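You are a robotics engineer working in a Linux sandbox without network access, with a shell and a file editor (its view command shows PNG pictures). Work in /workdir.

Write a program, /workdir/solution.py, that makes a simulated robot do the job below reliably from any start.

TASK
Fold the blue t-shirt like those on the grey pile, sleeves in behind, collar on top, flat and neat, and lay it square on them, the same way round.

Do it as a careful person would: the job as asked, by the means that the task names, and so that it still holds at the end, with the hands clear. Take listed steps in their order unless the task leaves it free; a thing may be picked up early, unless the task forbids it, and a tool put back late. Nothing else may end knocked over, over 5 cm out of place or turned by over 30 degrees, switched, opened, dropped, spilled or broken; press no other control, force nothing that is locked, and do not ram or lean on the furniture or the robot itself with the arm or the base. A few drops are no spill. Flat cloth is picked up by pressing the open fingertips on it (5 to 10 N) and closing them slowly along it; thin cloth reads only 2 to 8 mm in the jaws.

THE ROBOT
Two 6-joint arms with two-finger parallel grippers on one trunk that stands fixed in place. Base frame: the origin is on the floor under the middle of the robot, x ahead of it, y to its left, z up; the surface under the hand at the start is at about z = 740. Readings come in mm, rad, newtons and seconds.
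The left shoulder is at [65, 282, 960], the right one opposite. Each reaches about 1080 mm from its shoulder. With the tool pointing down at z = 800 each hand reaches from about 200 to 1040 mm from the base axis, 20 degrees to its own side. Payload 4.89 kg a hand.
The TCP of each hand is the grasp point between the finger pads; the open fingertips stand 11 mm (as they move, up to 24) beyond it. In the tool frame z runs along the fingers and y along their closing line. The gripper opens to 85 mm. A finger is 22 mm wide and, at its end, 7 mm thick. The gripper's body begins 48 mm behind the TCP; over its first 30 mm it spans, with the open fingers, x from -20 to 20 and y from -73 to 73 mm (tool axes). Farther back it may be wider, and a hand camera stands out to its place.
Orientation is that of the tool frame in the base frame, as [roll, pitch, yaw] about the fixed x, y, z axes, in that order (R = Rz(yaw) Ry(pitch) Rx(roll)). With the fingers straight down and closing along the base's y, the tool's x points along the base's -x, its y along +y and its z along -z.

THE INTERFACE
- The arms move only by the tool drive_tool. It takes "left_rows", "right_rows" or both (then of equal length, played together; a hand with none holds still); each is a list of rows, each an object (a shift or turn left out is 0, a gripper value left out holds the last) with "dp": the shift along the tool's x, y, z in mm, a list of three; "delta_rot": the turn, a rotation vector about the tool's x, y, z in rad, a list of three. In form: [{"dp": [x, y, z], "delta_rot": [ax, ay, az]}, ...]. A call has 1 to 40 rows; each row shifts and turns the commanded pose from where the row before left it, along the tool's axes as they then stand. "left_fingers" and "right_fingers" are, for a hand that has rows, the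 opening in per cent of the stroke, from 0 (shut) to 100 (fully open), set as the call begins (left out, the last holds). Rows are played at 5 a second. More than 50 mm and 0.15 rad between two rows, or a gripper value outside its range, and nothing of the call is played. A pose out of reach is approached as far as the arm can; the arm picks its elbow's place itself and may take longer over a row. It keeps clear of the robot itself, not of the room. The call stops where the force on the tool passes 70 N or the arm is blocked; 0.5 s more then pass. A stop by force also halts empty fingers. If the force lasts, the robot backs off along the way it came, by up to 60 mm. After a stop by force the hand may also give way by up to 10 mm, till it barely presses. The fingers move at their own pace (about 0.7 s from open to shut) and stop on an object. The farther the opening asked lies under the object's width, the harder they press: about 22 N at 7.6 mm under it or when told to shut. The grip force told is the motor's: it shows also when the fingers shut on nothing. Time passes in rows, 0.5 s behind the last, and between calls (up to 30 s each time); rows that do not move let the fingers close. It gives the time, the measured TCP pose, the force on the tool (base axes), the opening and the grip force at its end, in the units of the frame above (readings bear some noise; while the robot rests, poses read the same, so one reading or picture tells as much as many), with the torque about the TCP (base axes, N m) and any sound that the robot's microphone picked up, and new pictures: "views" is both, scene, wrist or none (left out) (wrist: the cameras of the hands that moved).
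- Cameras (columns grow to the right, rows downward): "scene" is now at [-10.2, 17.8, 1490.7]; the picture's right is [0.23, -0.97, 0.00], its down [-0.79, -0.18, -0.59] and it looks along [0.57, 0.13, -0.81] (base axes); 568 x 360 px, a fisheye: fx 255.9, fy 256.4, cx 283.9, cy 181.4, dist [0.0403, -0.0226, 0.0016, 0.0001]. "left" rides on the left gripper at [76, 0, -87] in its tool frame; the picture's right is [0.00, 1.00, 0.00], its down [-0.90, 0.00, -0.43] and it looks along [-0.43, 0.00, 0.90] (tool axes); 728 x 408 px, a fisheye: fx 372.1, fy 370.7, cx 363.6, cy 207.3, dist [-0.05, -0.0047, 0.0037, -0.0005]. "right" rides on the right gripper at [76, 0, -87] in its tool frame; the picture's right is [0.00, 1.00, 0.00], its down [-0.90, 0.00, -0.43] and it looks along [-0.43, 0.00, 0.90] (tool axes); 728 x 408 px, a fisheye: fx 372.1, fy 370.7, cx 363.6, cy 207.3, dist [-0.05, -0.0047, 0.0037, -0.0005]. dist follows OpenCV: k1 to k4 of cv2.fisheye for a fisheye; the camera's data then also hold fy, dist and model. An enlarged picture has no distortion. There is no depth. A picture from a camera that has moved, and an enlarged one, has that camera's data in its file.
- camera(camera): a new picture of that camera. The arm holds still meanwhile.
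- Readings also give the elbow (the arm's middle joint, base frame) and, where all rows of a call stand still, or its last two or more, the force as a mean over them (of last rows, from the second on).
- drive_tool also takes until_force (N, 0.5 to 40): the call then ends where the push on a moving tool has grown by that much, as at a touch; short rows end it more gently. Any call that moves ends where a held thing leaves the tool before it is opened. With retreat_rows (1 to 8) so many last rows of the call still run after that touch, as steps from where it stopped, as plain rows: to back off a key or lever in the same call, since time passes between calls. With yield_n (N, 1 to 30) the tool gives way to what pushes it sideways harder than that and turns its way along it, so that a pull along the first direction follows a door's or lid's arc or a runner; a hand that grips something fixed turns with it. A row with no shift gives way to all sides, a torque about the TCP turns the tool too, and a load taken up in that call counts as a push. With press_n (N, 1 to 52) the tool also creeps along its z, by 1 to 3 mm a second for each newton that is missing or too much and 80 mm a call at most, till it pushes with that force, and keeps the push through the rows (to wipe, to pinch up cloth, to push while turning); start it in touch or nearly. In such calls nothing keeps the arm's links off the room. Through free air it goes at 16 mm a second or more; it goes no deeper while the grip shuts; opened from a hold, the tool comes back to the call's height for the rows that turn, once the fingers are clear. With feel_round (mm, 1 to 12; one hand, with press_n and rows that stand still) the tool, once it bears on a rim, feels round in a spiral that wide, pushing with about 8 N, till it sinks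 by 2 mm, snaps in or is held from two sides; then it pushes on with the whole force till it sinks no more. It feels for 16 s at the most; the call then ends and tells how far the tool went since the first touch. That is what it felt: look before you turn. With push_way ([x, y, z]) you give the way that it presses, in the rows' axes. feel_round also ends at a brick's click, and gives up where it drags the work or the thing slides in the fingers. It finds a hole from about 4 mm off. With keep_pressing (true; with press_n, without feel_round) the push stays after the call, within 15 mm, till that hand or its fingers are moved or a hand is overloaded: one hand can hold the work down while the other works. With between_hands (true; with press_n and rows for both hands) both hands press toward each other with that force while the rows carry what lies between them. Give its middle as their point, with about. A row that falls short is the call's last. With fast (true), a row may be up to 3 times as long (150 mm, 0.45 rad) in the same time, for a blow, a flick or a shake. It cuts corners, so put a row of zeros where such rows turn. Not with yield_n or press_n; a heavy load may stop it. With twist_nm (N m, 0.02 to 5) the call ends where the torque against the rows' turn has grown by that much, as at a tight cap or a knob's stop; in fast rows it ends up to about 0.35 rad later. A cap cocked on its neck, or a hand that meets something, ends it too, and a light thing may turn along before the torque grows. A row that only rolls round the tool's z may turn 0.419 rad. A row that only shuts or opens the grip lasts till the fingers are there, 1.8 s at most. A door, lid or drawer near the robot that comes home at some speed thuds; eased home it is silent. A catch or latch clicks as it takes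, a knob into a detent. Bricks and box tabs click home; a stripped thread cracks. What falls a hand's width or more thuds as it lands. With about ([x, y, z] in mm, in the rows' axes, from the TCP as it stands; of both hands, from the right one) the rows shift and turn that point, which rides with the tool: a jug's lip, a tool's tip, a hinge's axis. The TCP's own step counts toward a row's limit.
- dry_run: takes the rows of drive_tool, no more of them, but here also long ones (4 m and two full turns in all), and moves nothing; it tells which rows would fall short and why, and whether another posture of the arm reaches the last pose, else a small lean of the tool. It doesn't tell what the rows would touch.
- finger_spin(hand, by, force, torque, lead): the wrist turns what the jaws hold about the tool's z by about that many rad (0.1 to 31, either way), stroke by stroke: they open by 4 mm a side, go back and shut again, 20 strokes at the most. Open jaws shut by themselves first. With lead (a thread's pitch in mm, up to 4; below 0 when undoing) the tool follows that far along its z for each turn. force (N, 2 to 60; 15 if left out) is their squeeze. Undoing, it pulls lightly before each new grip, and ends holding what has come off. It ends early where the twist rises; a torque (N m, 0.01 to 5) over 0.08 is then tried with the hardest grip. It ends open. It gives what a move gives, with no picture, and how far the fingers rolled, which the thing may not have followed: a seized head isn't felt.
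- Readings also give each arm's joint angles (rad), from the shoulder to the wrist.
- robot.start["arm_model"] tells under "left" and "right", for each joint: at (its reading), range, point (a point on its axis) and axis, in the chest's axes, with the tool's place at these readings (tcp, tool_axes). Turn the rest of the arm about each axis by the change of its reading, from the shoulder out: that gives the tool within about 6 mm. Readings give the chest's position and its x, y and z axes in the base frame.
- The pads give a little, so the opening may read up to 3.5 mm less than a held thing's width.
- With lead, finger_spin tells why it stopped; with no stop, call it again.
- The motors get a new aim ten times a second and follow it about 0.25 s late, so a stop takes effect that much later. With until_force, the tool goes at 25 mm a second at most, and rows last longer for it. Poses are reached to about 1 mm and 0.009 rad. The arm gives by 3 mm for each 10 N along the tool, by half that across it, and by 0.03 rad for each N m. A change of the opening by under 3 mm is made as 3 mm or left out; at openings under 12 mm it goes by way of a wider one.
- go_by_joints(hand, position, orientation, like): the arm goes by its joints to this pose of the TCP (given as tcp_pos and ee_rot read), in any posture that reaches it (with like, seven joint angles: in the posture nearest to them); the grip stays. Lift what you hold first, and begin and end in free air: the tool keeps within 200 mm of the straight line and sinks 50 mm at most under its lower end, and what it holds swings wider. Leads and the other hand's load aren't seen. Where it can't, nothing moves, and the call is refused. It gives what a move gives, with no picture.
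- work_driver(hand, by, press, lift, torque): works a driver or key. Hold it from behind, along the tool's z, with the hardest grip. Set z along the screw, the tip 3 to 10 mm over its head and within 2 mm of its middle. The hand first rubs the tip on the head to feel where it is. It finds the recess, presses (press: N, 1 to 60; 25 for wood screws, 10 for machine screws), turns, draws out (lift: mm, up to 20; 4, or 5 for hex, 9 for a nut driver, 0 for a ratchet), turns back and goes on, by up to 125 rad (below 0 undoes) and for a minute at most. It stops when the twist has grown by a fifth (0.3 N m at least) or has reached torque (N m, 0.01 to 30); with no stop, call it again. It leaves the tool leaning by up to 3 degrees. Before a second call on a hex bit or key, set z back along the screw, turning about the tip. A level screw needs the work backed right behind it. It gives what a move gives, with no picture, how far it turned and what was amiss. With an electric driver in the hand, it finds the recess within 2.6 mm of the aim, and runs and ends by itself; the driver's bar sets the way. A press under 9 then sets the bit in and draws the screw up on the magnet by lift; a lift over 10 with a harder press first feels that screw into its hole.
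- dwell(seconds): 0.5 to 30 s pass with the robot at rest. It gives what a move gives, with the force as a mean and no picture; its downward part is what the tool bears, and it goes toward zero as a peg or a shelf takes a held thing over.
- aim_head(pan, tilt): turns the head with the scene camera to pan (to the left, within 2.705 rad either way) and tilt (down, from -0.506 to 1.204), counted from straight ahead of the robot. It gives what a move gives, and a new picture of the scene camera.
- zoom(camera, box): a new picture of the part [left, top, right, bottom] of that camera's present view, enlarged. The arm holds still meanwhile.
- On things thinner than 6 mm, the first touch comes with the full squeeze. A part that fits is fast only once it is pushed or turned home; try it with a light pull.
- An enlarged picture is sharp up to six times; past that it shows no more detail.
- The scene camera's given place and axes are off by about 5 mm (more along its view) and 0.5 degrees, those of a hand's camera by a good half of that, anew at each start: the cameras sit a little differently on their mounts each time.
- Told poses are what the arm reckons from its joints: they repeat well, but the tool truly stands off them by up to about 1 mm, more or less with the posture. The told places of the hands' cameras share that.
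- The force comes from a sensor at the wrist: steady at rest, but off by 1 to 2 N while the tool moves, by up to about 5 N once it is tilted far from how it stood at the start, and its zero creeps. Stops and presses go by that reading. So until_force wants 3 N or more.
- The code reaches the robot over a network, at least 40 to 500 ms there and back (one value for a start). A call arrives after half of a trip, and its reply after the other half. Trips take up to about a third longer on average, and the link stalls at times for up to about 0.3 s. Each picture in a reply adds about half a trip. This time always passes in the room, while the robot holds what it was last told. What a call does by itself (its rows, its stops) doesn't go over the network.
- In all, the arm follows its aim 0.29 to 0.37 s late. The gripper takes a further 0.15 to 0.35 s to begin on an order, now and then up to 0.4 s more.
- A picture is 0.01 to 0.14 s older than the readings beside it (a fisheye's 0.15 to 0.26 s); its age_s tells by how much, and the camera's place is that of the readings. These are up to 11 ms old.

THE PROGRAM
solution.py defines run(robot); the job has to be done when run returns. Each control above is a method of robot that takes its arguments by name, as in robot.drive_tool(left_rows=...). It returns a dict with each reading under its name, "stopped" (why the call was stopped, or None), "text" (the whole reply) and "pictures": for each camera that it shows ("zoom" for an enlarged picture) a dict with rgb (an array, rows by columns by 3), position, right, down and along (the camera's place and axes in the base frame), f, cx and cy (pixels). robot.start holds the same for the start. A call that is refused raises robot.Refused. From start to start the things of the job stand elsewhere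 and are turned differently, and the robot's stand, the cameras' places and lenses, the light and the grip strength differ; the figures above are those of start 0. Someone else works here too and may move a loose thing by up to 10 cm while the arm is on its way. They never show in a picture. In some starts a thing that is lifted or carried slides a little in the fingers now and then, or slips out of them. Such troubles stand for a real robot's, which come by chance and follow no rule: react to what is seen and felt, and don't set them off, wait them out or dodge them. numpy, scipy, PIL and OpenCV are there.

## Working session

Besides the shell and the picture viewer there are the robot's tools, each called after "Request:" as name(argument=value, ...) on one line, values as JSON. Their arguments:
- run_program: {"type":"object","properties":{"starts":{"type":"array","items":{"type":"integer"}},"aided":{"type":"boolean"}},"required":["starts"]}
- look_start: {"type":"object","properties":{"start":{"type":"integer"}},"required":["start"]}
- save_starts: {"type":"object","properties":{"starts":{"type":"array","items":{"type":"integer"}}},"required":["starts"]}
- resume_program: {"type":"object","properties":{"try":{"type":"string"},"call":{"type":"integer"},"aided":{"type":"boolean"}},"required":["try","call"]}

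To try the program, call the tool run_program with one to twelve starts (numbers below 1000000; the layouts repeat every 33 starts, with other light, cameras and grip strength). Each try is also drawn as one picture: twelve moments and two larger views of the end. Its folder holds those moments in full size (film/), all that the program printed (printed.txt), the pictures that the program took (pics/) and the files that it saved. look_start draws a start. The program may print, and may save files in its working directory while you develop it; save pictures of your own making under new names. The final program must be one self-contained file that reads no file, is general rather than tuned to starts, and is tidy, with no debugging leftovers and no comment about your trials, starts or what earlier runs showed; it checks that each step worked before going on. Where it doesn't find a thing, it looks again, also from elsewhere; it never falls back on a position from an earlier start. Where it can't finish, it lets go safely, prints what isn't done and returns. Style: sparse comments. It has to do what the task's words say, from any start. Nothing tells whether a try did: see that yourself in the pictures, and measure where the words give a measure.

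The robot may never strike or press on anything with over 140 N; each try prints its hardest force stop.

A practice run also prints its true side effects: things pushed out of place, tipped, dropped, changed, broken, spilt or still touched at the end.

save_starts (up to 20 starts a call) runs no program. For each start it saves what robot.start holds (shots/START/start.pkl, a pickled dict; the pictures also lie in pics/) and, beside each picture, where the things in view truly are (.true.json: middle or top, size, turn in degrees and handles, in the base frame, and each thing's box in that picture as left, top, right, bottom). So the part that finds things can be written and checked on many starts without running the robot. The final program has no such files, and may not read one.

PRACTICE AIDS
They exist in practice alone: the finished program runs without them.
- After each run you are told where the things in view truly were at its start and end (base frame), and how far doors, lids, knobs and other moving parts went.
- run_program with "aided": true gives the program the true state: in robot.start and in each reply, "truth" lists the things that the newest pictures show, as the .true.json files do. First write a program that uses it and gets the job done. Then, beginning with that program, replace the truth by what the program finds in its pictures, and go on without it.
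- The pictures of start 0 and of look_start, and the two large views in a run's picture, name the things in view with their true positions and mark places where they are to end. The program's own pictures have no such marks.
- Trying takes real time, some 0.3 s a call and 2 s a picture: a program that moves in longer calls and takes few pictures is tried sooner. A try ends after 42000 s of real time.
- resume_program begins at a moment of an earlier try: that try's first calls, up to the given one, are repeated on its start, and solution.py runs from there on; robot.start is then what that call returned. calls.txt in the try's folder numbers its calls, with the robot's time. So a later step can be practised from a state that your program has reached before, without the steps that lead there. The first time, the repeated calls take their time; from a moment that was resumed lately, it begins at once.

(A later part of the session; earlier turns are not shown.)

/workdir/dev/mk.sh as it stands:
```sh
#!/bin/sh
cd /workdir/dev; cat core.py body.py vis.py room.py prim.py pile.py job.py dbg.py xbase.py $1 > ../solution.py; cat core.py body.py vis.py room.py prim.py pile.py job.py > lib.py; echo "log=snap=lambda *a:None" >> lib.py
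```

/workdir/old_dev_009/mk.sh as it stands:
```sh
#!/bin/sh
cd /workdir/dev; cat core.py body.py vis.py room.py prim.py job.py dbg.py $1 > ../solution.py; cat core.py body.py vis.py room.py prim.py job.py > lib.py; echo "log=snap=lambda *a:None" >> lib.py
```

```bash
cd /workdir/dev; cat pile.py; cat dbg.py xbase.py x1.py
```

```text
class PileHandler(Hands):
    """Finds the grey pile, slides it to where it is needed and puts it back."""

    def __init__(self, robot):
        super().__init__(robot)
        self.home = None

    def overhead(self, place, z):
        """A plan of the place from a hand's camera; None where no hand gets above it."""
        hands = HANDS if place.centre[1] > 0 else HANDS[::-1]
        for height, hand, back, side in product((420, 340), hands, (90, 30, 150), (1, -1)):
            yaw = heading(place.collar) + side * SIDE[hand] * np.pi / 2
            over = self.poses({hand: place.centre - back * way(yaw)}, height, {hand: yaw})
            if over and np.linalg.norm(over[hand][4:]) < 0.5:
                self.go(over, {"rows": 2}, views="wrist", **{hand + "_fingers": 100})
                return Plan(self.body.state["pictures"][hand], place.centre - 300, place.centre + 300, z)
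        return None

    def see_pile(self, place):
        """The pile as a hand camera sees it near that place; None where it does not show whole."""
        for _ in range(2):
            plan = self.overhead(place, PILE_TOP - 7)
            grey = plan and plan.grey()
            if grey is None:
                return None
            pile = Folded(grey, self.home and self.home.collar)
            log('   pile', pile.centre, pile.collar, round(pile.width), round(pile.length), round(pile.notch))
            if pile.like_pile() and np.linalg.norm(pile.centre - place.centre) < 45:
                return pile
            if np.linalg.norm(grey.centre - place.centre) < 15:
                break
            place = Place(grey.centre, pile.collar if pile.like_pile() else place.collar)
        return None

    def find_pile(self):
        room = self.room
        guesses = [[room.near + 260, room.middle + dy] for dy in (-450, -700, 450)]
        for xy in guesses if room.grey is None else [room.grey.centre] + guesses:
            self.home = room.pile = self.see_pile(Place(np.array(xy), way(0)))
            if room.pile:
                return
        raise Hopeless("the grey pile was not found")

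    def check_pile(self):
        """Measures the pile anew; where someone else has moved it, that is its place from now on."""
        pile = self.see_pile(self.room.pile)
        if pile:
            shift = pile.centre - self.room.pile.centre
            self.home = self.home.moved(shift) if np.linalg.norm(shift) > 30 else self.home
            self.room.pile = pile
        return pile

    def plan_push(self, pile, shift, laden):
        """Legs that push the pile along one of its axes with both open fingertips; leaning, they pass under a shirt on top."""
        b, ahead, by = self.body, unit(shift), np.linalg.norm(shift)
        side = pile.centre - ahead * (FOLDED / 2 - 6 if abs(ahead @ pile.collar) > 0.7 else WIDTH / 2)
        for lean, hand, turn in product((0.6, 0.4, 0.2, 0) if laden else (0.2, 0, 0.4, -0.25, -0.5), HANDS[::-1], (np.pi, 0)):
            own = b.arms[hand].bearing(side)
            yaw = own + wrap(heading(ahead) + turn - own)
            tip = lambda d, z: tipped(at(side + (d - 11 * np.cos(lean)) * ahead, TABLE + z + 11 * abs(lean)), yaw, lean * ahead, 85.0)
            legs = [{hand: tip(-36, 150)}, {hand: tip(-36, 7), "speed": 250}, {hand: tip(by, 7), "speed": 110},
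                    {hand: tip(by - 30, 7), "speed": 200}, {hand: tip(by - 45, 150), "speed": 300}]
            path = np.array(b.paths(legs[1:], legs[0])[hand])
            wrists = path[:, :3] - Arm.HAND * frame(path)[..., 2]
            if abs(yaw - own) < 2.8 and b.reaches(hand, path, 8.0).all() and wrists[:, 0].min() > 240:
                if all(self.room.clear(*b.balls(hand, v), pile=False) for v in path[::2]):
                    return hand, legs
        return None

    def pushes(self, pile, goal, laden):
        """The shifts that take the pile to the goal, in an order that the hands can manage; None if there is none."""
        aside, along = pile.own(goal)
        shifts = [s for s in (along * pile.collar, aside * across(pile.collar)) if np.linalg.norm(s) > 14]
        for order in (shifts, shifts[::-1]):
            stops = [pile.moved(sum(order[:k], np.zeros(2))) for k in range(len(order) + 1)]
            if all(self.stands(stop) for stop in stops[1:]) and all(self.plan_push(*step, laden) for step in zip(stops, order)):
                return order
        return None

    def stands(self, pile):
        room, corners = self.room, pile.corners()
        rim = (corners + np.roll(corners, 1, 0)) / 2
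        return (pile.centre[0] > room.near + 95 and corners[:, 0].max() < room.far - 20 and corners[:, 1].min() > room.right + 20
                and room.plan.read(room.from_other, np.vstack([corners, rim])).min() > 15)

    def can_slide(self, goal):
        """Whether the pile can go there, and home again with the shirt on it."""
        pile = self.room.pile
        return self.pushes(pile, goal, False) is not None and self.pushes(Place(goal, pile.collar), self.home.centre, True) is not None

    def slide(self, goal, laden=False):
        """Pushes the pile to the goal; returns whether it got there."""
        room = self.room
        for _ in range(4):
            shifts = self.pushes(room.pile, goal, laden)
            if not shifts:
                break
            hand, legs = self.plan_push(room.pile, shifts[0], laden)
            log('   push', hand, shifts[0].round(), 'lean', legs[0][hand][4:])
            self.go({**self.PARKED, **legs[0]}, **{hand + "_fingers": 100})
            self.go(*legs[1:])
            room.pile = room.pile.moved(shifts[0])
            room.pile = (self.see_stack() if laden else self.see_pile(room.pile)) or room.pile
        return np.linalg.norm(room.pile.centre - goal) < 30

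    def see_stack(self):
        """The pile's place, told by a folded shirt that covers it."""
        plan = self.overhead(self.room.pile, PILE_TOP + 8)
        shirt = plan and plan.blue()
        stack = shirt and Folded(shirt, self.room.pile.collar)
        return Place(stack.centre, self.room.pile.collar) if stack and stack.like_pile() else None

    def make_room(self, laden):
        """Slides the pile aside where it leaves too little of the table for the flat shirt."""
        room, home = self.room, self.home
        ys = home.centre[1] + np.arange(0, 1200, 10)
        taken = room.plan.read(room.from_other, np.c_[np.full(len(ys), room.near + 420), ys]) < 0
        lack = V['gap'] - (ys[taken].min(initial=ys[-1]) - home.corners()[:, 1].max())
        goals = [home.at(-by, 0) for by in np.arange(lack, 35, -20)]
        goal = next((g for g in goals if self.can_slide(g)), home.centre)
        log('   lack', round(lack), 'goal', goal.round())
        if np.linalg.norm(goal - room.pile.centre) < 40:
            return False
        self.slide(goal, laden)
        return True

    def strain(self, centres, collar, farthest):
        """How far beyond their easy reach the hands have to go to lay a folded shirt at these places."""
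        reaches = [np.linalg.norm(Place(centres, collar).at(70 * SIDE[h], along) - self.body.arms[h].base[:2], axis=-1)
                   for h in HANDS for along in (-160, 200)]
        return sum(np.maximum(r - farthest, 0) + np.maximum(370 - r, 0) for r in reaches)

    def within_reach(self, shirt=None):
        """The place nearest to its own where both hands can work over the pile, clear of the shirt."""
        home = self.home
        aside, along = (g.ravel() for g in np.meshgrid(np.arange(-100, 620, 20), np.arange(-180, 1, 20)))
        goals = home.at(aside, along)
        cost = self.strain(goals, home.collar, 930) + 0.15 * np.abs(aside) + 0.25 * np.abs(along) + 25 * (along < 0)
        cost += 10 * (np.linalg.norm(goals - self.room.pile.centre, axis=1) > 14)
        for goal in goals[np.argsort(cost)][:150]:
            place = Place(goal, home.collar)
            if (shirt is None or self.room.plan.read(self.swept(place), shirt.points).min() > 12) and self.can_slide(goal):
                return place
        raise Hopeless("the pile cannot be brought within reach")

    def swept(self, place):
        """The distance from what the pile passes over on its way to that place."""
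        pile, plan = self.room.pile, self.room.plan
        aside, along = pile.own(place.centre)
        return plan.distance(plan.filled(np.vstack([pile.moved(pile.at(a, b) - pile.centre).corners() for a in (0, aside) for b in (0, along)])))


import time as _time, pickle as _pickle, glob as _glob, json as _json
np.set_printoptions(precision=2, suppress=True, linewidth=200, legacy='1.25')
_LOG = open('log.txt', 'a')


def log(*a):
    print(*a, file=_LOG, flush=True)


class Spy:
    def __init__(self, robot):
        self._r = robot; self.start = robot.start; self.Refused = robot.Refused; self.n = 0; self.t0 = _time.time(); self.truth = robot.start.get('truth')
    def __getattr__(self, name):
        f = getattr(self._r, name)
        def g(**kw):
            t = _time.time(); r = f(**kw); self.n += 1
            if r.get('truth'): self.truth = r['truth']
            opt = {k: (len(v) if k.endswith('rows') else round(v, 2) if isinstance(v, float) else v) for k, v in kw.items()}
            s = f"#{self.n} {name} {opt} real {_time.time()-t:.0f}/{_time.time()-self.t0:.0f} clock {r.get('clock')}"
            for h in HANDS:
                if h + '_rows' in kw and h + '_tcp_pos' in r:
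                    s += f"\n    {h} {r[h+'_tcp_pos']} F {r[h+'_force']} w {r[h+'_gripper_width']} g {r[h+'_finger_force']}"
            for line in r['text'].split('\n'):
                if 'joints allow' in line: continue
                if ':' not in line[:45] or 'stopped' in line or 'reach' in line or 'sound' in line or 'heard' in line or 'short' in line:
                    if name in ('drive_tool', 'dry_run'): s += '\n    ! ' + line[:300]
            for th in r.get('truth') or []:
                if 'own_corners' in th and name == 'drive_tool':
                    s += f"\n    T {[[int(x) for x in c] for c in th['own_corners']]} neck {[int(x) for x in th['neck']]} open {th['lies_open']} top {th['top_z']}"
            if r.get('pictures'):
                _pickle.dump({'pictures': r['pictures'], 'truth': r.get('truth'), 'state': {k: v for k, v in r.items() if k not in ('pictures', 'truth')}}, open(f'c{self.n:03d}_{name}.pkl', 'wb'))
            log(s)
            return r
        return g
    def shirt(self):
        return [t for t in self.truth if 'blue' in t['name']][0]


def layout_of(start):
    tab = _json.load(open('/workdir/dev/layouts.json'))
    p = np.array(start['left_tcp_pos'] + start['right_tcp_pos'])
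    return int(np.argmin([np.linalg.norm(p - np.array(v)) for v in tab]))


V = dict(press=9.0, regrip='again', stretch=3.0, hem=18, lead=15, taut=3, down=250, end=6, take=14, take1=3, rise=225, open=42.0, steps=24, gap=820,
         length=374, edge2=60, open2=75.0, taut2=6, extra=30, down2=200, peel=(250, 150, 50), tab=28, open3=60.0, thin=4.8)
_N = [0]


def snap(job, name, pattern=None):
    plan = job.shirt.plan; im = plan.rgb.copy(); im[~plan.seen] //= 3
    if pattern is not None:
        for p, g in zip(pattern.at(*pattern.MODEL.T), pattern.gaps):
            cv2.circle(im, tuple(plan.index(p)[::-1].round().astype(int).tolist()), 1, (0, 255, 0) if g < 12 else (255, 0, 0), -1)
    else:
        _N[0] += 1
        _pickle.dump(dict(zoom=job.room.zoom, scene=job.room.scene, truth=job.robot.truth, error=job.room.error, call=job.robot.n), open(f'v{_N[0]:02d}.pkl', 'wb'))
    log('SNAP', _N[0], name, 'error', job.room.error)
    cv2.imwrite(f'v{_N[0]:02d}.png', im[::-1, ::-1, ::-1])



def top(job, packet):
    plan = packet.shape.plan; im = plan.rgb.copy(); im[~plan.seen] //= 3
    pile = job.room.pile
    cv2.polylines(im, [plan.index(pile.at(np.array([143, -143, -143, 143]), np.array([186, 186, -186, -186])))[:, ::-1].round().astype(np.int32)], True, (255, 0, 0))
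    _N[0] += 1; cv2.imwrite(f'v{_N[0]:02d}.png', im[::-1, ::-1, ::-1]); cv2.imwrite('top.png', im[::-1, ::-1, ::-1]); log('SNAP', _N[0], 'top at call', job.robot.n)


def run(robot):
    robot = Spy(robot); s = layout_of(robot.start)
    V.update(VARIANTS.get(s, {})); log('V', V)
    job = Job(robot)
    try:
        left = job.work()
    except (Again, Hopeless) as e:
        left = repr(e)
    log('END', left); print('END', left, 'snaps', _N[0])
    if job.home:
        laden = job.on_pile()
        ok = job.slide(job.home.centre, laden); log('HOME', ok, job.room.pile.centre - job.home.centre)
        if laden and left is None:
            job.shirt.centre = job.room.pile.centre; job.packet(PILE_TOP + 8)
    job.park()


VARIANTS = {}
```

```bash
cd /workdir/dev; sed -n 1,240p job.py
```

```text
class Job(PileHandler):
    # Distances from an arm's base between which a hand can pinch upright, and up to which it can leaning.
    NEAREST, UPRIGHT, LEANING = 335.0, 885.0, 995.0

    def __init__(self, robot):
        super().__init__(robot)
        self.lined, self.corners, self.thin = False, 0, 0

    def look(self, scene=None, z=TABLE + 3):
        room = self.room
        room.update(self.park() if scene is None else scene)
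        shirt = room.whole(z).blue()
        if shirt is None:
            room.update(room.survey())
            shirt = room.whole(z).blue()
        self.shirt = shirt and room.close(shirt.inside, z).blue()
        if self.shirt is None:
            raise Hopeless("the blue shirt is not to be seen on the table")
        snap(self, 'look')

    def shows_front(self, pattern):
        self.room.close(pattern.at(np.array([0, 0, 200, 200]), np.array([-130, 130, 130, -130])), TABLE, 10)
        score = pattern.neck_seam(self.room.zoom)
        log('   seam', round(score, 2))
        return score > 0.9

    def point(self, tip):
        inward = self.shirt.inward(tip)
        return Spot(tip + self.INSET * inward, heading(across(inward)), np.pi / 2, -inward)

    def line_out(self):
        """Hangs the shirt from one point and lays it in a line; its farthest corner then ends the line."""
        shirt = self.shirt
        merit = 40 * np.minimum(shirt.normals @ unit(-shirt.centre) + 0.3, 0) + 70 * shirt.sharpness(shirt.points)
        for hand in sorted(HANDS, key=lambda h: SIDE[h] * (-150 - shirt.centre[1])):
            legs = self.plan_line(hand)
            for i in np.argsort(-merit)[::3] if legs else ():
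                spots = {hand: self.point(shirt.points[i])}
                for grip in self.grips(spots, above=8.0):
                    self.pinch(spots, grip, shirt)
                    self.go({hand: self.lifted(hand, self.body.now[hand], 90), "speed": 250}, *legs)
                    return self.look(self.let_go())
        raise Hopeless("the shirt lies out of reach")

    def plan_line(self, hand):
        room, length = self.room, 660.0
        xs, ys = np.arange(max(room.near + 150, 400), room.near + 350, 30), room.middle + np.arange(-300, 400, 25)
        middles = np.stack(np.meshgrid(xs, ys), -1).reshape(-1, 2)
        clearance = room.clearance(middles[:, None] + np.outer(np.linspace(-1, 1, 15), [0, length / 2 + 40])).min(1)
        cost = 0.1 * np.abs(middles - [room.near + 190, room.middle + 60]) @ [1, 0.5] - np.minimum(clearance, 80)
        for middle in middles[np.argsort(cost)][:60]:
            ends = {h: middle + [0, SIDE[h] * length / 2] for h in HANDS}
            if not any(self.grips({h: Spot(xy, 0.0, 0.6) for h, xy in ends.items()})):
                continue
            for first, last in ((ends[hand], ends[other(hand)]), (ends[other(hand)], ends[hand])):
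                legs = self.legs({hand: self.body.arms[hand].bearing(middle)}, ({hand: first}, 720, 0, {"speed": 550}),
                                 ({hand: first}, 720, 0, {"rows": 2}), ({hand: last + 0.12 * (first - last)}, 60, 0, {"speed": 450}),
                                 ({hand: last}, 10, 0, {"speed": 300}))
                if legs:
                    return legs
        return None

    def placements(self, holds, marks, aim):
        """Places on the table for two hands, the best first.

        Holds and marks lie ahead and to the left of a common middle, which should be near x = aim. A mark also
        has the clearance that it needs and may name the hand that has to reach it, from no farther than its last number.
        """
        room = self.room
        middles = np.stack(np.meshgrid(np.arange(aim - 180, aim + 181, 15), room.middle + np.arange(-350, 450, 10)), -1).reshape(-1, 2)
        found = []
        for angle in np.arange(-3, 4) * 0.06:
            cost = 0.15 * np.abs(middles[:, 0] - aim) + 90 * abs(angle)
            margin = np.full(len(middles), 40.0)
            for ahead, left, need, hand, reach in marks:
                xy = middles + spun([ahead, left], angle)
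                spare = room.clearance(xy) - need
                margin = np.minimum(margin, spare)
                cost += 1.5 * np.maximum(-spare, 0) + 2 * np.maximum(xy[:, 0] - room.far + (95 if hand else 20), 0)
                cost += 2 * np.maximum(room.near + need + 15 - xy[:, 0], 0)
                if hand:
                    r = np.linalg.norm(xy - self.body.arms[hand].base[:2], axis=1)
                    cost += 0.4 * np.maximum(r - reach + 70, 0)
                    cost += 2 * (np.maximum(r - reach, 0) + np.maximum(self.NEAREST - r, 0) + np.maximum(room.right + 150 - xy[:, 1], 0))
            cost -= 0.4 * margin
            found += [(cost[k], {h: middles[k] + spun(holds[h], angle) for h in HANDS}) for k in np.argsort(cost)[2 * np.arange(16)**2]]
        return sorted(found, key=lambda each: each[0])

    def lay_out(self, spots, places, hang, going=1, span=None, longest=None):
        """Hangs the shirt from two spots and lays it down going away from the robot (1) or toward it (-1).

        With longest, the hands first draw the cloth taut. Returns whether there was a way to do it.
        """
        b = self.body

        def plan(low, held, span, widths):
            yaws = {h: low[h][3] - heading(held["left"] - held["right"]) for h in HANDS}
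            for cost, ends in places(span):
                along, middle = unit(ends["left"] - ends["right"]), (ends["left"] + ends["right"]) / 2
                pair = lambda back, width: {h: middle + going * back * across(along) + SIDE[h] * width / 2 * along for h in HANDS}
                twist = heading(along)
                down = self.legs(yaws, (pair(90, span), 55, twist, {"speed": 400}), (pair(0, span), 8, twist, {"speed": 200}))
                for back in np.arange(min(hang + 70, middle[0] - 250 if going > 0 else 999), hang - 170, -30) if down else ():
                    up = self.legs(yaws, *((pair(back, w), hang + 30, twist, {"speed": 500}) for w in widths))
                    if up and self.free(down, up[0]):
                        log('   lay', going, round(cost), *ends.values(), 'back', round(back), 'lean', *[np.hypot(*l[h][4:]).round(1) for l in up + down for h in HANDS])
                        return up, down
            return None

        def first_plan(low, held):
            apart = np.linalg.norm(held["left"] - held["right"])
            return plan(low, held, span, (min(apart, span) - 20, longest)) if longest else plan(low, held, apart + 4, (apart + 4,))

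        for grip in islice(self.grips(spots, above=8.0 if longest else 5.0), 3):
            planned = first_plan(grip[1], {h: s.xy for h, s in spots.items()})
            if planned:
                break
        else:
            return False
        held = self.pinch(spots, grip, self.shirt)
        low = dict(b.now)
        up, down = first_plan(low, held) or planned
        self.go(dict({h: self.lifted(h, low[h], 80) for h in HANDS}, speed=250), up[0])
        if longest:
            self.go(dict({h: up[0][h] + [*(up[1][h][:2] - up[0][h][:2]), 0, 0, 0, 0] for h in HANDS}, speed=60), until_force=V['stretch'])
            span = np.linalg.norm(b.tip("left") - b.tip("right")) - 10
            log('   span', round(span))
            planned = plan(low, held, span, (span,))
            if planned is None:
                raise Again("no room to lay the shirt")
            up, down = planned
        self.go(up[0], {"rows": 1}, *down)
        self.look(self.let_go())
        return True

    def by_points(self, pair, span, hang):
        """Spreads the shirt from two points of its silhouette."""
        def places(span):
            holds = {h: (0, SIDE[h] * span / 2) for h in HANDS}
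            marks = [(*holds[h], 50, h, self.LEANING) for h in HANDS]
            marks += [(-back, a, 20, None, 0) for back, wide in ((0, 150), (220, 250), (450, 130)) for a in (-wide, wide)]
            return self.placements(holds, marks, np.clip(self.room.near + hang, 780, self.room.far - 100))

        left, right = sorted(pair, key=lambda xy: -xy[1])
        return any(self.lay_out(dict(zip(hands, (self.point(left), self.point(right)))), places, hang, 1, span, 860)
                   for hands in (HANDS, HANDS[::-1])[:1 + (left[1] - right[1] < 200)])

    def by_ends(self):
        """Takes the two ends of a shirt that lies in a line."""
        ends = self.shirt.ends()
        return np.linalg.norm(ends[0] - ends[1]) > 480 and self.by_points(ends, 770, 490)

    def by_corner(self):
        """Takes one end and the corner that stands out sideways; on the shirt these two are neighbours."""
        shirt, ends = self.shirt, self.shirt.ends()
        aside = np.abs((shirt.points - ends[0]) @ across(unit(ends[1] - ends[0])))
        best = np.argmax(aside + 150 * shirt.sharpness(shirt.points))
        corner = shirt.points[best]
        ends = sorted(ends, key=lambda xy: abs(np.linalg.norm(xy - corner) - 540))
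        return aside[best] > 170 and any(self.by_points((corner, xy), 600, 620) for xy in ends if np.linalg.norm(xy - corner) > 250)

    def by_side(self, pattern, side, shoulder, hem, flip, open_side):
        """Lays the shirt across the table from two spots on one side; what lies beyond them ends under it unless it flips."""
        holds = spun(np.array([shoulder.xy, hem.xy]) - pattern.origin, -pattern.angle) * [1, side]
        if hem.outward is not None:
            holds[1] = LENGTH - 22, 212
        order = HANDS if shoulder.xy[1] > hem.xy[1] else HANDS[::-1]
        for top, bottom in (order, order[::-1])[:1 + (abs(pattern.down[1]) < 0.5)]:
            going = side * SIDE[top] * (-1 if flip else 1)

            def places(span):
                middle = holds.mean(0)
                spot = lambda down, aside: (going * (aside - middle[1]), SIDE[bottom] * (down - middle[0]) * span / np.linalg.norm(holds[1] - holds[0]))
                marks = [(*spot(*xy), 32, h, self.LEANING) for h, xy in zip((top, bottom), holds)]
                marks += [(*spot(d, a), 32, h, self.UPRIGHT + 40) for h, d in ((top, 55), (bottom, 672)) for a in open_side]
                marks += [(*spot(d, a), 3, None, 0) for d, a in ((0, 75), (0, -75), (LENGTH, 143), (LENGTH, -220), *product((200, 450, LENGTH), (-100, 60)))]
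                centre = max(self.room.near + (300 if going > 0 else 230), 540)
                return self.placements({top: spot(*holds[0]), bottom: spot(*holds[1])}, marks, centre + going * middle[1])

            stretch = {} if hem.outward is None else {"span": np.linalg.norm(holds[1] - holds[0]), "longest": 680}
            log('   side', side, 'flip', flip, 'top', top, 'going', going, holds.round().tolist())
            if self.lay_out({top: shoulder, bottom: hem}, places, holds[0, 1] + 370, going, **stretch):
                return True
        return False

    def lay_again(self, pattern, flip):
        """Takes the better side by its shoulder and its hem corner, which lets the other side fall open."""
        for side in sorted((1, -1), key=lambda s: -pattern.share(aside=(75 * s, 400 * s))):
            corner = pattern.at(LENGTH, 245 * side)
            tip = self.shirt.tip(corner, unit(corner - pattern.at(400, 0)), 130)
            for aside in (185, 150, 230) if tip is not None else ():
                if pattern.share((0, 150), (side * (aside - 35), side * (aside + 35))) > 0.8:
                    xy = pattern.at(np.interp(aside, HALF[3:7, 1], HALF[3:7, 0]), side * aside)
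                    xy = xy - pattern.down * (np.nan_to_num(self.shirt.edge(xy, -pattern.down)) - 24)
                    hem = self.point(tip)
                    line = heading(across(hem.xy - xy))
                    if self.by_side(pattern, side, Spot(xy, line, 1.1), hem._replace(line=line), flip, (-143, -215)):
                        return True
        return False

    def fold_line(self, pattern, asides):
        """The spots on a lengthwise fold line next to the shoulder and to the hem."""
        spots = []
        for down, aside, out, inset in ((33, asides[0], -1, 22), (LENGTH, asides[1], 1, V['hem'])):
            xy = pattern.at(down, aside)
            insets = np.arange(inset, 110, 8)
            line = xy + np.outer(np.nan_to_num(self.shirt.edge(xy, out * pattern.down)) - insets, out * pattern.down)
            room = np.minimum(*(self.room.clearance(line + s * across(pattern.down)) for s in (-36, 36)))
            spots.append(Spot(line[np.argmax(room > 26)], pattern.angle + np.pi / 2))
        return spots

    def fold_first(self, pattern):
        """Lifts the shirt by the fold line of a side that lies open and lays it with that side under it."""
        for side in sorted((1, -1), key=lambda s: -pattern.at(345, 200 * s)[0]):
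            if pattern.lies_open(side) and self.by_side(pattern, side, *self.fold_line(pattern, [side * (STRIP / 2 + V['take'])] * 2), False, (-STRIP / 2,)):
                return True
        return False

    def tuck(self, spots, toward, rise, above, shifts=(0,), opening=42.0):
        """Folds under: pinches the fold line at both ends, lifts it till the flap hangs and brings it back."""
        lead = V['lead']

        def plan(low, held, shift):
            taut = {h: xy + V['taut'] * unit(xy - held[other(h)]) for h, xy in held.items()}
            by = lambda d: {h: xy + d * toward for h, xy in taut.items()}
            legs = self.legs({h: low[h][3] for h in HANDS}, (by(20), 30, 0, {"speed": 150}), (by(rise + 10 - shift), rise, 0, {"speed": 300}),
                             (by(rise + 10 - shift), rise, 0, {"rows": 2}), (by(rise - 20 - lead - shift), rise - 25, 0, {"speed": 200}),
                             (by(45 - lead - shift), 45, 0, {"speed": V['down']}), (by(V['end'] - shift), above + 3, 0, {"speed": 110}))
            return legs if legs and self.free(legs, low) else None

        order = HANDS if spots[0].xy[1] > spots[1].xy[1] else HANDS[::-1]
        for shift, hands in product(shifts, (order, order[::-1])):
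            both = dict(zip(hands, spots))
            for grip in islice(self.grips(both, opening=opening, above=above), 6):
                legs = plan(grip[1], {h: s.xy for h, s in both.items()}, shift)
                if legs:
                    log('   tuck', *[s.xy for s in spots], hands, shift)
                    held = self.pinch(both, grip, self.shirt, opening)
```

```bash
cd /workdir/dev; sed -n 241,440p job.py; cat fake.py why.py
```

```text
                    legs = plan(self.body.now, held, shift) or legs
                    self.go(*legs[:3], views="scene")
                    self.go(*legs[3:])
                    return self.let_go()
        return None

    def folded_side(self, pattern):
        """The side that lies folded under along its line while the other lies open."""
        for side in (1, -1):
            log('   widths', side, pattern.widths(side).round().astype(int), pattern.lies_open(side))
        return next((s for s in (1, -1) if np.abs(pattern.widths(s) - STRIP / 2).max() < 24 and pattern.lies_open(-s)), None)

    def fold_second(self, pattern, first):
        edge = np.polyval(np.polyfit(STATIONS, pattern.widths(first), 1), [55, 672])
        asides = -first * (STRIP / 2 + V['take1'] - 0.7 * np.clip(edge - STRIP / 2, -15, 15))
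        scene = self.tuck(self.fold_line(pattern, asides), first * across(pattern.down), V['rise'], 5.0, opening=V['open'])
        if scene is None:
            return False
        self.look(scene, TABLE + 6)
        pattern = Pattern(self.shirt, self.room.near, pattern)
        snap(self, 'fit', pattern)
        self.folded_side(pattern)
        self.collar = -pattern.down
        return True

    def cross_line(self, folded, down):
        """Spots for both hands that far from the collar end, where the sides lie doubled."""
        spots = {}
        for hand in HANDS:
            out = SIDE[hand] * across(folded.collar)
            xy = folded.at(SIDE[hand] * folded.width / 2, folded.length / 2 - down)
            edge = folded.shape.edge(xy + (down > folded.length - 60) * 25 * folded.collar, out)
            spots[hand] = Spot(xy + out * (np.nan_to_num(edge) - V['edge2']), heading(folded.collar))
        return spots

    def plan_carry(self, low, held, collar, hang, place, top, peel):
        """Legs that let the shirt hang from both hands and lay it at the place, the collar first."""
        twist = wrap(heading(place.collar) - heading(collar))
        middle = (held["left"] + held["right"]) / 2
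        arms = {h: xy - middle + V['taut2'] * unit(xy - middle) for h, xy in held.items()}
        pair = lambda xy, angle: {h: xy + spun(arms[h], angle) for h in HANDS}
        first, last, high = middle + peel * collar, place.at(0, V['extra']), hang + 85
        ways = [(pair(middle, 0), self.room.ground(middle) - TABLE + 35, 0, {"speed": 120}), (pair(first, 0), hang + 15, 0, {"speed": 250}),
                (pair(first, 0), high, 0, {"speed": 200})]
        ways += [(pair(first + t * (last - first), t * twist), high, t * twist, {"rows": 2}) for t in (1 - np.cos(np.arange(1, 9) * np.pi / 8)) / 2]
        ways += [(pair(last, twist), top + hang + 40, twist, {"rows": 4}), (pair(last, twist), top + hang + 5, twist, {"speed": 150})]
        ways += [(pair(place.at(0, d - hang), twist), top + h, twist, {"speed": v}) for d, h, v in ((45, 50, V['down2']), (0, 14, 100))]
        legs = self.legs({h: low[h][3] for h in HANDS}, *ways, rolls={h: low[h][4:] @ way(low[h][3]) for h in HANDS})
        return legs if legs and self.free(legs, low) else None

    def carry(self, folded, down, opening, places, top, length):
        """Takes the shirt by a line across it and lays it on the first place in reach, its part beyond the line under it."""
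        spots = self.cross_line(folded, down)
        hang = down - opening / 2 + 3
        grips = list(islice(self.grips(spots, opening=opening, above=12.0), 40))
        for place in places:
            neck = place.moved(length / 2 * place.collar)
            for grip, peel in product(grips, V['peel']):
                legs = self.plan_carry(grip[1], {h: s.xy for h, s in spots.items()}, folded.collar, hang, neck, top, peel)
                if legs:
                    log('   carry', *[s.xy.round() for s in spots.values()], place.centre.round(), place.collar, peel, *[legs[k][h][4:].round(1) for k in (0, 11, -1) for h in HANDS])
                    self.go(self.PARKED)
                    held = self.pinch(spots, grip, folded.shape, opening)
                    log('   held', *[self.body.read(h, "gripper_width") for h in HANDS])
                    if min(self.body.read(h, "gripper_width") for h in HANDS) < V['thin'] and self.thin < 2:
                        self.thin += 1
                        raise Again("only the top layer is held")
                    self.thin = 0
                    legs = self.plan_carry(self.body.now, held, folded.collar, hang, neck, top, peel) or legs
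                    self.go(*legs[:12], views="scene")
                    self.go(*legs[12:])
                    self.collar = place.collar
                    return self.let_go()
        raise Again("the fold is out of reach")

    def free_places(self, collar):
        """Places on the table where the folded shirt is in easy reach and leaves room for the pile, the best first."""
        room, found = self.room, []
        swept = self.swept(self.within_reach())
        centres = np.stack(np.meshgrid(room.near + np.arange(150, 480, 20), np.arange(-300, 460, 20)), -1).reshape(-1, 2)
        for to in (way(0), way(np.pi / 2 * np.sign(collar[1]))):
            rim = np.stack([Place(centres, to).at(a, b) for a in (-140, 0, 140) for b in (-215, -90, 90, 190)], 1)
            spare = np.minimum(room.plan.read(room.from_other, rim) + 10, room.plan.read(swept, rim) - 15).min(1)
            spare = np.minimum(spare, rim[..., 0].min(1) - room.near)
            cost = self.strain(centres, to, 860) + 4 * np.maximum(15 - spare, 0) - 0.5 * np.minimum(spare, 50)
            found += [(cost[k], Place(centres[k], to)) for k in np.argsort(cost)[np.arange(6)**2]]
        return [place for _, place in sorted(found, key=lambda each: each[0])]

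    def strip(self):
        """The shirt with both sides folded under, if it lies so."""
        strip = Folded(self.shirt, self.collar)
        fault = strip.fault((STRIP - 22, STRIP + 34), (LENGTH - 30, LENGTH + 30))
        return None if fault else strip

    def packet(self, z):
        """The shirt folded across as well, as a hand camera sees it, and what is wrong with it."""
        plan = self.overhead(Place(self.shirt.centre, self.collar), z)
        shirt = plan and plan.blue()
        packet = Folded(shirt or self.shirt, self.collar)
        top(self, packet)
        return packet, packet.fault((WIDTH - 24, WIDTH + 23), (FOLDED - 24, FOLDED + 22))

    def fold_across(self, strip):
        self.look(self.carry(strip, V['length'], V['open2'], self.free_places(strip.collar), 0.0, FOLDED), TABLE + 14)

    def stack(self, packet, on_pile):
        room = self.room
        if not on_pile:
            self.check_pile()
            self.slide(self.within_reach(packet.shape).centre)
            room.update(self.park())
        self.look(self.carry(packet, packet.length - V['tab'], V['open3'], [room.pile], PILE_TOP - TABLE, packet.length), PILE_TOP + 8)

    def off_pile(self, packet):
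        """How far the folded shirt's edges are from the pile's, at most."""
        aside, along = self.room.pile.own(packet.shape.points)
        edges = np.array([aside.max(), -aside.min(), along.max(), -along.min()]) - np.repeat([WIDTH, FOLDED], 2) / 2
        log('PLACED', 'edges', edges.round(), 'ang', round(np.degrees(wrap(heading(packet.collar) - heading(self.room.pile.collar))), 1))
        return np.abs(edges).max()

    def spread(self):
        """One step toward a shirt that lies front up with both sides folded under; returns whether that was the last."""
        shirt, pattern = self.shirt, Pattern(self.shirt, self.room.near)
        lined, corners = self.lined, self.corners
        self.lined, self.corners = False, 0
        snap(self, 'fit', pattern)
        log('   merit', round(pattern.quality, 2), 'area', round(shirt.area / 1000))
        if pattern.quality > (0.3 if corners else 0.34) and shirt.area > 165e3 and self.misses < 3:
            front, first = self.shows_front(pattern), self.folded_side(pattern)
            if front and first and abs(pattern.down[1]) > 0.9 and self.fold_second(pattern, first):
                return True
            if (front and self.fold_first(pattern)) or self.lay_again(pattern, not front):
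                return False
        if lined and self.misses < 2 and self.by_ends():
            return False
        if shirt.area > 118e3 and corners < 2 and self.misses < 2 and self.by_corner():
            self.corners = corners + 1
        else:
            self.line_out()
            self.lined = True
        return False

    def on_pile(self):
        return np.mean(self.room.plan.read(self.room.from_pile, self.shirt.inside[::20]) < 0) > 0.3

    def work(self):
        """Goes by what the shirt looks like after each step, and falls back to spreading it where a fold went wrong."""
        self.body.play(self.body.paths([self.PARKED]))
        self.look(self.room.survey())
        self.find_pile()
        stage, lays = "heap", 0
        for step in range(V['steps']):
            try:
                if stage == "folded":
                    on_pile = self.on_pile()
                    packet, fault = self.packet(PILE_TOP + 8 if on_pile else TABLE + 8)
                    if on_pile and not fault and self.off_pile(packet) < 21:
                        return None
                    if not fault and lays < 3:
                        lays += 1
                        self.stack(packet, on_pile)
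                    else:
                        log('REDO', fault)
                        stage, lays = "heap", 0
                elif stage == "strip":
                    strip = self.strip()
                    if strip:
                        self.fold_across(strip)
                    stage = "folded" if strip else "loose"
                else:
                    if stage == "heap":
                        self.make_room(self.on_pile())
                        self.look()
                    stage = "loose"
                    stage = "strip" if self.spread() else "loose"
                self.misses = 0
            except Again as trouble:
                log('AGAIN', trouble)
                self.lined = self.recover()
        return "the shirt could not be folded neatly"

    def recover(self):
        """Puts down what the hands still hold and looks again; returns whether the shirt was laid in a line."""
        b = self.body
        holding = [h for h in self.holding if b.read(h, "gripper_width") >= 0.7]
        legs = None
        if holding and b.now[holding[0]][2] > TABLE + 150:
            hand = max(holding, key=lambda h: bool(self.plan_line(h)))
            idle, legs = other(hand), self.plan_line(hand)
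            b.play(b.paths([{idle: b.now[idle], "rows": 3}, {idle: self.PARKED[idle] + [0, 200 * SIDE[idle], 0, 0, 0, 0]}]), **{idle + "_fingers": 50})
            self.holding = set()
            if legs:
                self.go(*legs)
        self.holding = {h for h in HANDS if b.now[h][2] < TABLE + 150}
        self.look(self.let_go(60.0) if self.holding else None)
        return bool(legs)
"""Kinematic stand-in with drawn pictures: catches coding errors and unreachable plans. usage: fake.py starts..."""
import sys,copy,os,io,contextlib,traceback,time; sys.path.insert(0,'/workdir'); sys.path.insert(0,'/workdir/dev')
os.makedirs('/tmp/fake',exist_ok=True); os.chdir('/tmp/fake'); open('log.txt','w')
import solution as S
from solution import way,across,unit,heading,spun,at,HANDS,OUTLINE
from tools import *
from scipy.spatial.transform import Rotation as Ro
TC={6:100,14:100,13:-50,1:-450,31:-300,5:-100,24:100,25:150,30:150,2:50,3:100}
PILES={5:(862,-547,-91),31:(750,-650,-80)}
def clip(poly,n,c):
    out=[]
    for a,b in zip(poly,np.roll(poly,-1,0)):
        da,db=a@n-c,b@n-c
        if da<=0: out.append(a)
        if da*db<0: out.append(a+(b-a)*da/(da-db))
    return np.array(out)
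FOLD=clip(clip(clip(OUTLINE,np.array([0,1.]),143),np.array([0,-1.]),143),np.array([1.,0]),360)
class Fake:
    class Refused(Exception): pass
    def __init__(s,n):
        s.n=n; s.start=start(n); th=json.load(open(f'/workdir/shots/{n}/pics/000_scene.true.json'))['things']
        for f in glob.glob(f'/workdir/shots/{n}/pics/*.true.json'): th+=json.load(open(f))['things']
        p=[t for t in th if 'folded' in t['name'] and t['centre'][2]>760]; s.pile=(*p[0]['centre'][:2],p[0]['yaw']) if p else PILES[n]
        t=th[0]; c=np.array(t['centre'][:2]); s.poly=np.array([t['own_corners'][0][:2],c+[-60,-20],c+[-60,-110],c+[90,-100],c+[140,20],c+[30,120],c+[-60,110]]); s.z=742
        s.st=copy.copy(s.start); s.arms={h:S.Arm(h,s.start) for h in HANDS}; s.st['text']=''; s.pan=s.start['head pan, tilt'][0]; s.stage='heap'; s.grip={}; s.front=False
        s.xe=XE[n]; s.tc=TC.get(n,0); s.path=''; s.top=0; s.truth(); s.start['truth']=s.st['truth']; s.bad=0; s.notes=[]
    def truth(s): s.st['truth']=[dict(name='blue',own_corners=[[0,0,0],[1,0,0]],neck=[0,1 if s.front else -1,0],lies_open=0,top_z=0)]
    def draw(s,pos,right,down,along,f,w,h):
        pic=dict(position=np.array(pos,float),right=right,down=down,along=along,f=f,cx=w/2,cy=h/2,rgb=np.zeros((h,w,3),np.uint8)); im=pic['rgb']; im[:]=(150,147,138)
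        def fill(poly,z,col):
            P=np.c_[poly,np.full(len(poly),z)]-pos; P=clip(P,-along,-30)
            if len(P)>2: cv2.fillPoly(im,[np.round(16*np.c_[w/2+f*(P@right)/(P@along),h/2+f*(P@down)/(P@along)]).astype(np.int32)],col,cv2.LINE_AA,4)
        box=lambda a,b,c,d: np.array([[a,c],[b,c],[b,d],[a,d]],float)
        fill(box(s.xe-12,s.xe+700,s.tc-800,s.tc+800),740,(190,150,105)); fill(box(s.xe+14,s.xe+680,s.tc-780,s.tc+780),740,(200,195,165))
        fill(box(s.xe+265,s.xe+605,s.tc+503,s.tc+775),810,(200,198,190))
        for z in (745,755,765,775): fill(spun(FOLD-[174,0],np.radians(s.pile[2]-90))+s.pile[:2],z,(100,102,104))
        fill(s.poly,s.z,(65,88,115)); return pic
    def scene(s,aim=None,f=150.,w=568,h=360):
        pos=np.array([-10,18,1490.]); a=at(way(s.pan)*np.cos(.87),-np.sin(.87)) if aim is None else aim; r=unit(np.cross(a,[0,0,1.])); return s.draw(pos,r,np.cross(a,r),a,f,w,h)
    def reply(s,pics):
        s.truth(); return dict(s.st,pictures=pics)
    def tip(s,h): return (np.array(s.st[h+'_tcp_pos'])+24*Ro.from_euler('xyz',s.st[h+'_ee_rot']).as_matrix()[:,2])[:2]
    def put(s,m,w,body=None):
        (m0,m1),(w0,w1)=np.array(m,float),np.array(w)
        for k in ((1,-1) if body is not None else (s.k,)):
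            a=heading(w1-w0)-heading((m1-m0)*[1,k]); T=lambda p,k=k,a=a:spun((np.asarray(p,float)-(m0+m1)/2)*[1,k],a)+(w0+w1)/2
            if body is None or (T(s.shape.mean(0))-w0)@across(w1-w0)*((body-w0)@across(w1-w0))>0: break
        s.T=T; s.I=lambda p:spun(np.asarray(p,float)-(w0+w1)/2,-a)*[1,k]+(m0+m1)/2; s.k=k; s.front=k>0; s.poly=s.T(s.shape)
    def cut(s,shape,m,keep,more=0):
        n=across(unit(m[1]-m[0])); n=-n*np.sign((keep-m[0])@n); return clip(shape,n,n@m[0]+more)
    def release(s):
        T={h:s.tip(h) for h in s.grip}; hs=list(T); W=[T[h] for h in hs]
        if len(T)==2 and s.stage in('packet','strip','placed'):
            to=-across(unit(T['left']-T['right'])); mid=np.mean(W,0); s.poly=spun(FOLD-[338 if s.stage=='strip' else 306,0],heading(-to))+mid
            on=np.linalg.norm(mid+150*to-s.pile[:2])<100; s.z=787 if on else 750; s.stage='placed' if on else 'packet'; s.path+='P'*bool(on)
        elif len(T)==1:
            if s.stage!='heap': s.notes.append('relined')
            a=W[0]; d=unit(s.high-a); s.poly=np.array([a-15*d,a+300*d+80*across(d),a+690*d+50*across(d),a+680*d-70*across(d),a+350*d-90*across(d)]); s.stage='line'
        elif s.stage=='line':
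            m=np.array([[690,-245.],[159,370.]])[::1 if s.n%2 else -1]*[1,1 if s.n%4<2 else -1]; s.shape=s.cut(OUTLINE,m,np.zeros(2)); s.put(m,W,s.high); s.stage='flat'
        else:
            m=np.array([s.I(s.grip[h]) for h in hs])
            if s.top>1200: s.shape=s.cut(OUTLINE,m,np.array([345.,0]),-12); s.put(m,W,s.high); s.stage='flat'
            else:
                s.shape=s.cut(s.shape,m,np.array([100.,0])); s.put(m,W); s.stage='strip'; s.z=745
        s.path+=s.stage[0]; s.grip={}; s.top=0
    def drive_tool(s,**kw):
        s.st=copy.copy(s.st); s.st['stopped']=None
        assert not (kw.get('fast') and 'press_n' in kw)
        if any(kw.get(h+'_fingers',0)>6 for h in s.grip): s.release()
        n=len(kw.get('left_rows') or kw.get('right_rows')); assert n<=40
        for i in range(n):
            B={}
            for h in HANDS:
                p=np.array(s.st[h+'_tcp_pos']); R=Ro.from_euler('xyz',s.st[h+'_ee_rot']).as_matrix()
                if kw.get(h+'_rows'):
                    r=kw[h+'_rows'][i]; k=3 if kw.get('fast') else 1
                    assert np.linalg.norm(r['dp'])<=50*k and np.linalg.norm(r['delta_rot'])<=.15*k,r
                    p=p+R@r['dp']; R=R@Ro.from_rotvec(r['delta_rot']).as_matrix()
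                    if not s.arms[h].reaches(p,R,-3): s.notes.append(f'{s.stage}: unreachable {h} {p.round()} {s.arms[h].solve(p,R)[0].round(2)} {s.arms[h].solve(p,R)[1]:.0f}')
                    s.st[h+'_tcp_pos']=p.round(1).tolist(); s.st[h+'_ee_rot']=Ro.from_matrix(R).as_euler('xyz').tolist()
                    tp=p+11*R[:,2]
                    if not s.grip and tp[2]<765 and s.st[h+'_gripper_width']>80:
                        c=way(np.radians(s.pile[2]+90)); d=tp[:2]-s.pile[:2]; q=np.array([d@c,d@across(c)]); pen=np.array([191,154])-abs(q)
                        if pen.min()>0:
                            k=np.argmin(pen); sh=-np.sign(q[k])*pen[k]*(c,across(c))[k]; s.pile=(*(s.pile[:2]+sh),s.pile[2]); s.path+='.'*(s.path[-1:]!='.')
                            if s.stage=='placed': s.poly=s.poly+sh
                    if h in s.grip and p[2]>s.top-5: s.high=s.tip(h); s.top=max(s.top,p[2])
                B[h]=s.arms[h].balls(p,R)
                if (B[h][0][:,0]+B[h][1]).max()>s.xe+695: s.notes.append(f'{s.stage}: WALL {h}')
            (a,ra),(b,rb)=B.values(); g=(np.linalg.norm(a[:,None]-b[None],axis=2)-ra[:,None]-rb).min()
            if g<0: s.notes.append(f'{s.stage}: ARMS {g:.0f}')
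            if 'until_force' in kw and np.linalg.norm(s.tip('left')-s.tip('right'))>(765 if s.stage=='line' else 590): s.st['stopped']='force'; break
        for h in HANDS:
            if h+'_fingers' in kw and kw.get(h+'_rows'):
                s.st[h+'_gripper_width']=max(6,kw[h+'_fingers']*.85)
                if kw[h+'_fingers']==0 and h not in s.grip: s.grip[h]=s.tip(h)
        for h in HANDS: s.st[h+'_force']=[0,0,7. if 'press_n' in kw else 0]
        s.st['clock']=round(s.st['clock']+.9+.2*n,1); pics={}
        if kw.get('views') in('scene','both'): pics['scene']=s.scene()
        if kw.get('views') in('wrist','both'):
            for h in HANDS:
                R=Ro.from_euler('xyz',s.st[h+'_ee_rot']).as_matrix(); pics[h]=s.draw(np.array(s.st[h+'_tcp_pos'])+R@[76,0,-87],R@[0,1,0],R@unit([-.9,0,-.43]),R@unit([-.43,0,.9]),330.,728,408)
        return s.reply(pics)
    def aim_head(s,pan,tilt): s.pan=pan; return s.reply({'scene':s.scene()})
    def camera(s,camera): return s.reply({'scene':s.scene()})
    def zoom(s,camera,box):
        p=s.scene(); ray=lambda u,v: unit(p['along']+p['right']*(u-284)/150+p['down']*(v-180)/150); C=[ray(box[i],box[j]) for i in(0,2) for j in(1,3)]; a=unit(sum(C))
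        return s.reply({'zoom':s.scene(a,284/np.tan(max(np.arccos(c@a) for c in C)),568,568)})
if __name__=='__main__':
    V0=dict(getattr(S,'V',{}))
    for n in sys.argv[1:] or range(33):
        if V0: S.V.update(V0)
        F=Fake(int(n)); S.Job.shows_front=lambda self,p:F.front; o=io.StringIO(); t=time.time(); p0=np.array(F.pile); S._N[0]=0
        if hasattr(S,'log'): S.log('START',n)
        try:
            with contextlib.redirect_stdout(o): S.run(F)
        except Exception: print(traceback.format_exc()[-200:])
        print(n,F.xe,F.path,o.getvalue().strip()[:150],(F.pile-p0)[:2].round(),'clock',F.st['clock'],f'cpu {time.time()-t:.0f}',len(F.notes),F.notes[:1] or '')
import sys; A=sys.argv[1:]; sys.argv=['x']; sys.path.insert(0,'/workdir/dev')
from fake import *
import collections
C=collections.Counter(); of=S.Hands.fits; oa=S.Hands.apart; osn=S.snap
def fits(self,hand,v,spare=12.):
    r=of(self,hand,v,spare)
    if not r:
        c,rad=self.body.balls(hand,v); q,st=self.body.arms[hand].solve(v[:3],S.frame(v)); rg=self.body.arms[hand].range
        why='stretch' if st<=spare else f'joint{np.flatnonzero((q<=rg[:,0])|(q>=rg[:,1]))}' if not self.body.reaches(hand,v,spare) else 'wall' if not self.room.off_walls(c,rad,18.) else 'table' if (c[:,2]-rad).min()<742 else 'things'
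        C[(hand,why,int(v[0]//100*100),int(v[1]//100*100),int(v[2]//100*100))]+=1
    return r
def apart(self,p,by=12.):
    r=oa(self,p,by)
    if not r: C[('gap',*[int(x//100*100) for v in p.values() for x in v[:3]])]+=1
    return r
S.Hands.fits=fits; S.Hands.apart=apart
def snap(job,name,*a):
    if name=='look' and F.path.count('l')<2: C.clear()
    osn(job,name,*a)
S.snap=snap
V0=dict(S.V)
for n in A:
    C.clear(); F=Fake(int(n)); S.V.update(V0); S.V['spread']=min(S.V['spread'],6); S.Job.shows_front=lambda self,p:F.front
    try: S.run(F)
    except Exception as e: print(repr(e))
    print('==',n,F.path,*[f'{v}{k}' for k,v in C.most_common(7)])
```

```bash
cd /workdir/dev; sh mk.sh x1.py; time python fake.py 30 2>&1 | tail -3; grep -v '^#\|^    \(left\|right\|T\)' /tmp/fake/log.txt | cut -c1-200 | sed -n 1,60p
```

```text
30 550 lfffs END the shirt could not be folded neatly snaps 26 [0. 0.] clock 122.6 cpu 31 0 
START 30
V {'press': 9.0, 'regrip': 'again', 'stretch': 3.0, 'hem': 18, 'lead': 15, 'taut': 3, 'down': 250, 'end': 6, 'take': 14, 'take1': 3, 'rise': 225, 'open': 42.0, 'steps': 24, 'gap': 820, 'length': 374, 
    ! 
SNAP 1 look error [0. 0.]
    ! 
   pile [ 845.5  -222.36] [ 0.98 -0.17] 289 359 21
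   lack 132 goal [ 846. -222.]
    ! 
SNAP 2 look error [0. 0.]
SNAP 2 fit error [0. 0.]
   merit 0.25 area 38
    ! 
   tip [1.43 0.85]
    ! 
    ! 
    ! 
    ! 
    ! 
    ! 
SNAP 3 look error [0. 0.]
SNAP 3 fit error [0. 0.]
   merit 0.29 area 81
   lay 1 110 [1040.53  258.21] [1040.53 -511.79] back 560 lean 0.0 0.0 0.0 0.3 0.0 0.3 0.4 0.4
    ! 
   tip [ 2.26 -2.07]
   tip [0.72 0.87]
    ! 
    ! 
    ! 
    ! 
   lay 1 110 [1040.53  258.21] [1040.53 -511.79] back 560 lean 0.0 0.0 0.0 0.3 0.0 0.3 0.4 0.4
    ! 
AGAIN the way is not clear
    ! 
    ! 
    ! 
SNAP 4 look error [0. 0.]
SNAP 4 fit error [0. 0.]
   merit 0.74 area 195
   widths 1 [275 340 368 361 341 324 304 253 252 250 248 248 247 246   0   0] True
   widths -1 [273 303   0   0   0   0   0   0   0   0   0   0   0   0   0   0] True
   side 1 flip False top left going 1.0 [[61.0, 145.0], [672.0, 145.0]]
   side -1 flip False top left going -1.0 [[59.0, 145.0], [672.0, 145.0]]
   side 1 flip False top left going 1.0 [[77.0, 185.0], [668.0, 212.0]]
   lay 1.0 136 [1008.28  539.08] [999.78 -52.66] back 625 lean 0.0 0.0 0.0 0.0 0.0 0.1 0.3 0.4
    ! 
   reg [-0.24 -0.55] 108 0.99
   tip [-55.07 -37.02]
    ! 
    ! 
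    ! 
    ! 
   lay 1.0 136 [1008.28  539.08] [999.78 -52.66] back 625 lean 0.0 0.0 0.0 0.0 0.0 0.1 0.3 0.4
    ! 
    ! 
   span 581
   lay 1.0 131 [1007.95  523.73] [1000.1   -57.31] back 625 lean 0.0 0.0 0.0 0.1 0.3 0.4
    ! 
    ! 
SNAP 5 look error [-0.24 -0.55]
real	0m31.735s
user	0m29.258s
sys	0m0.339s
```

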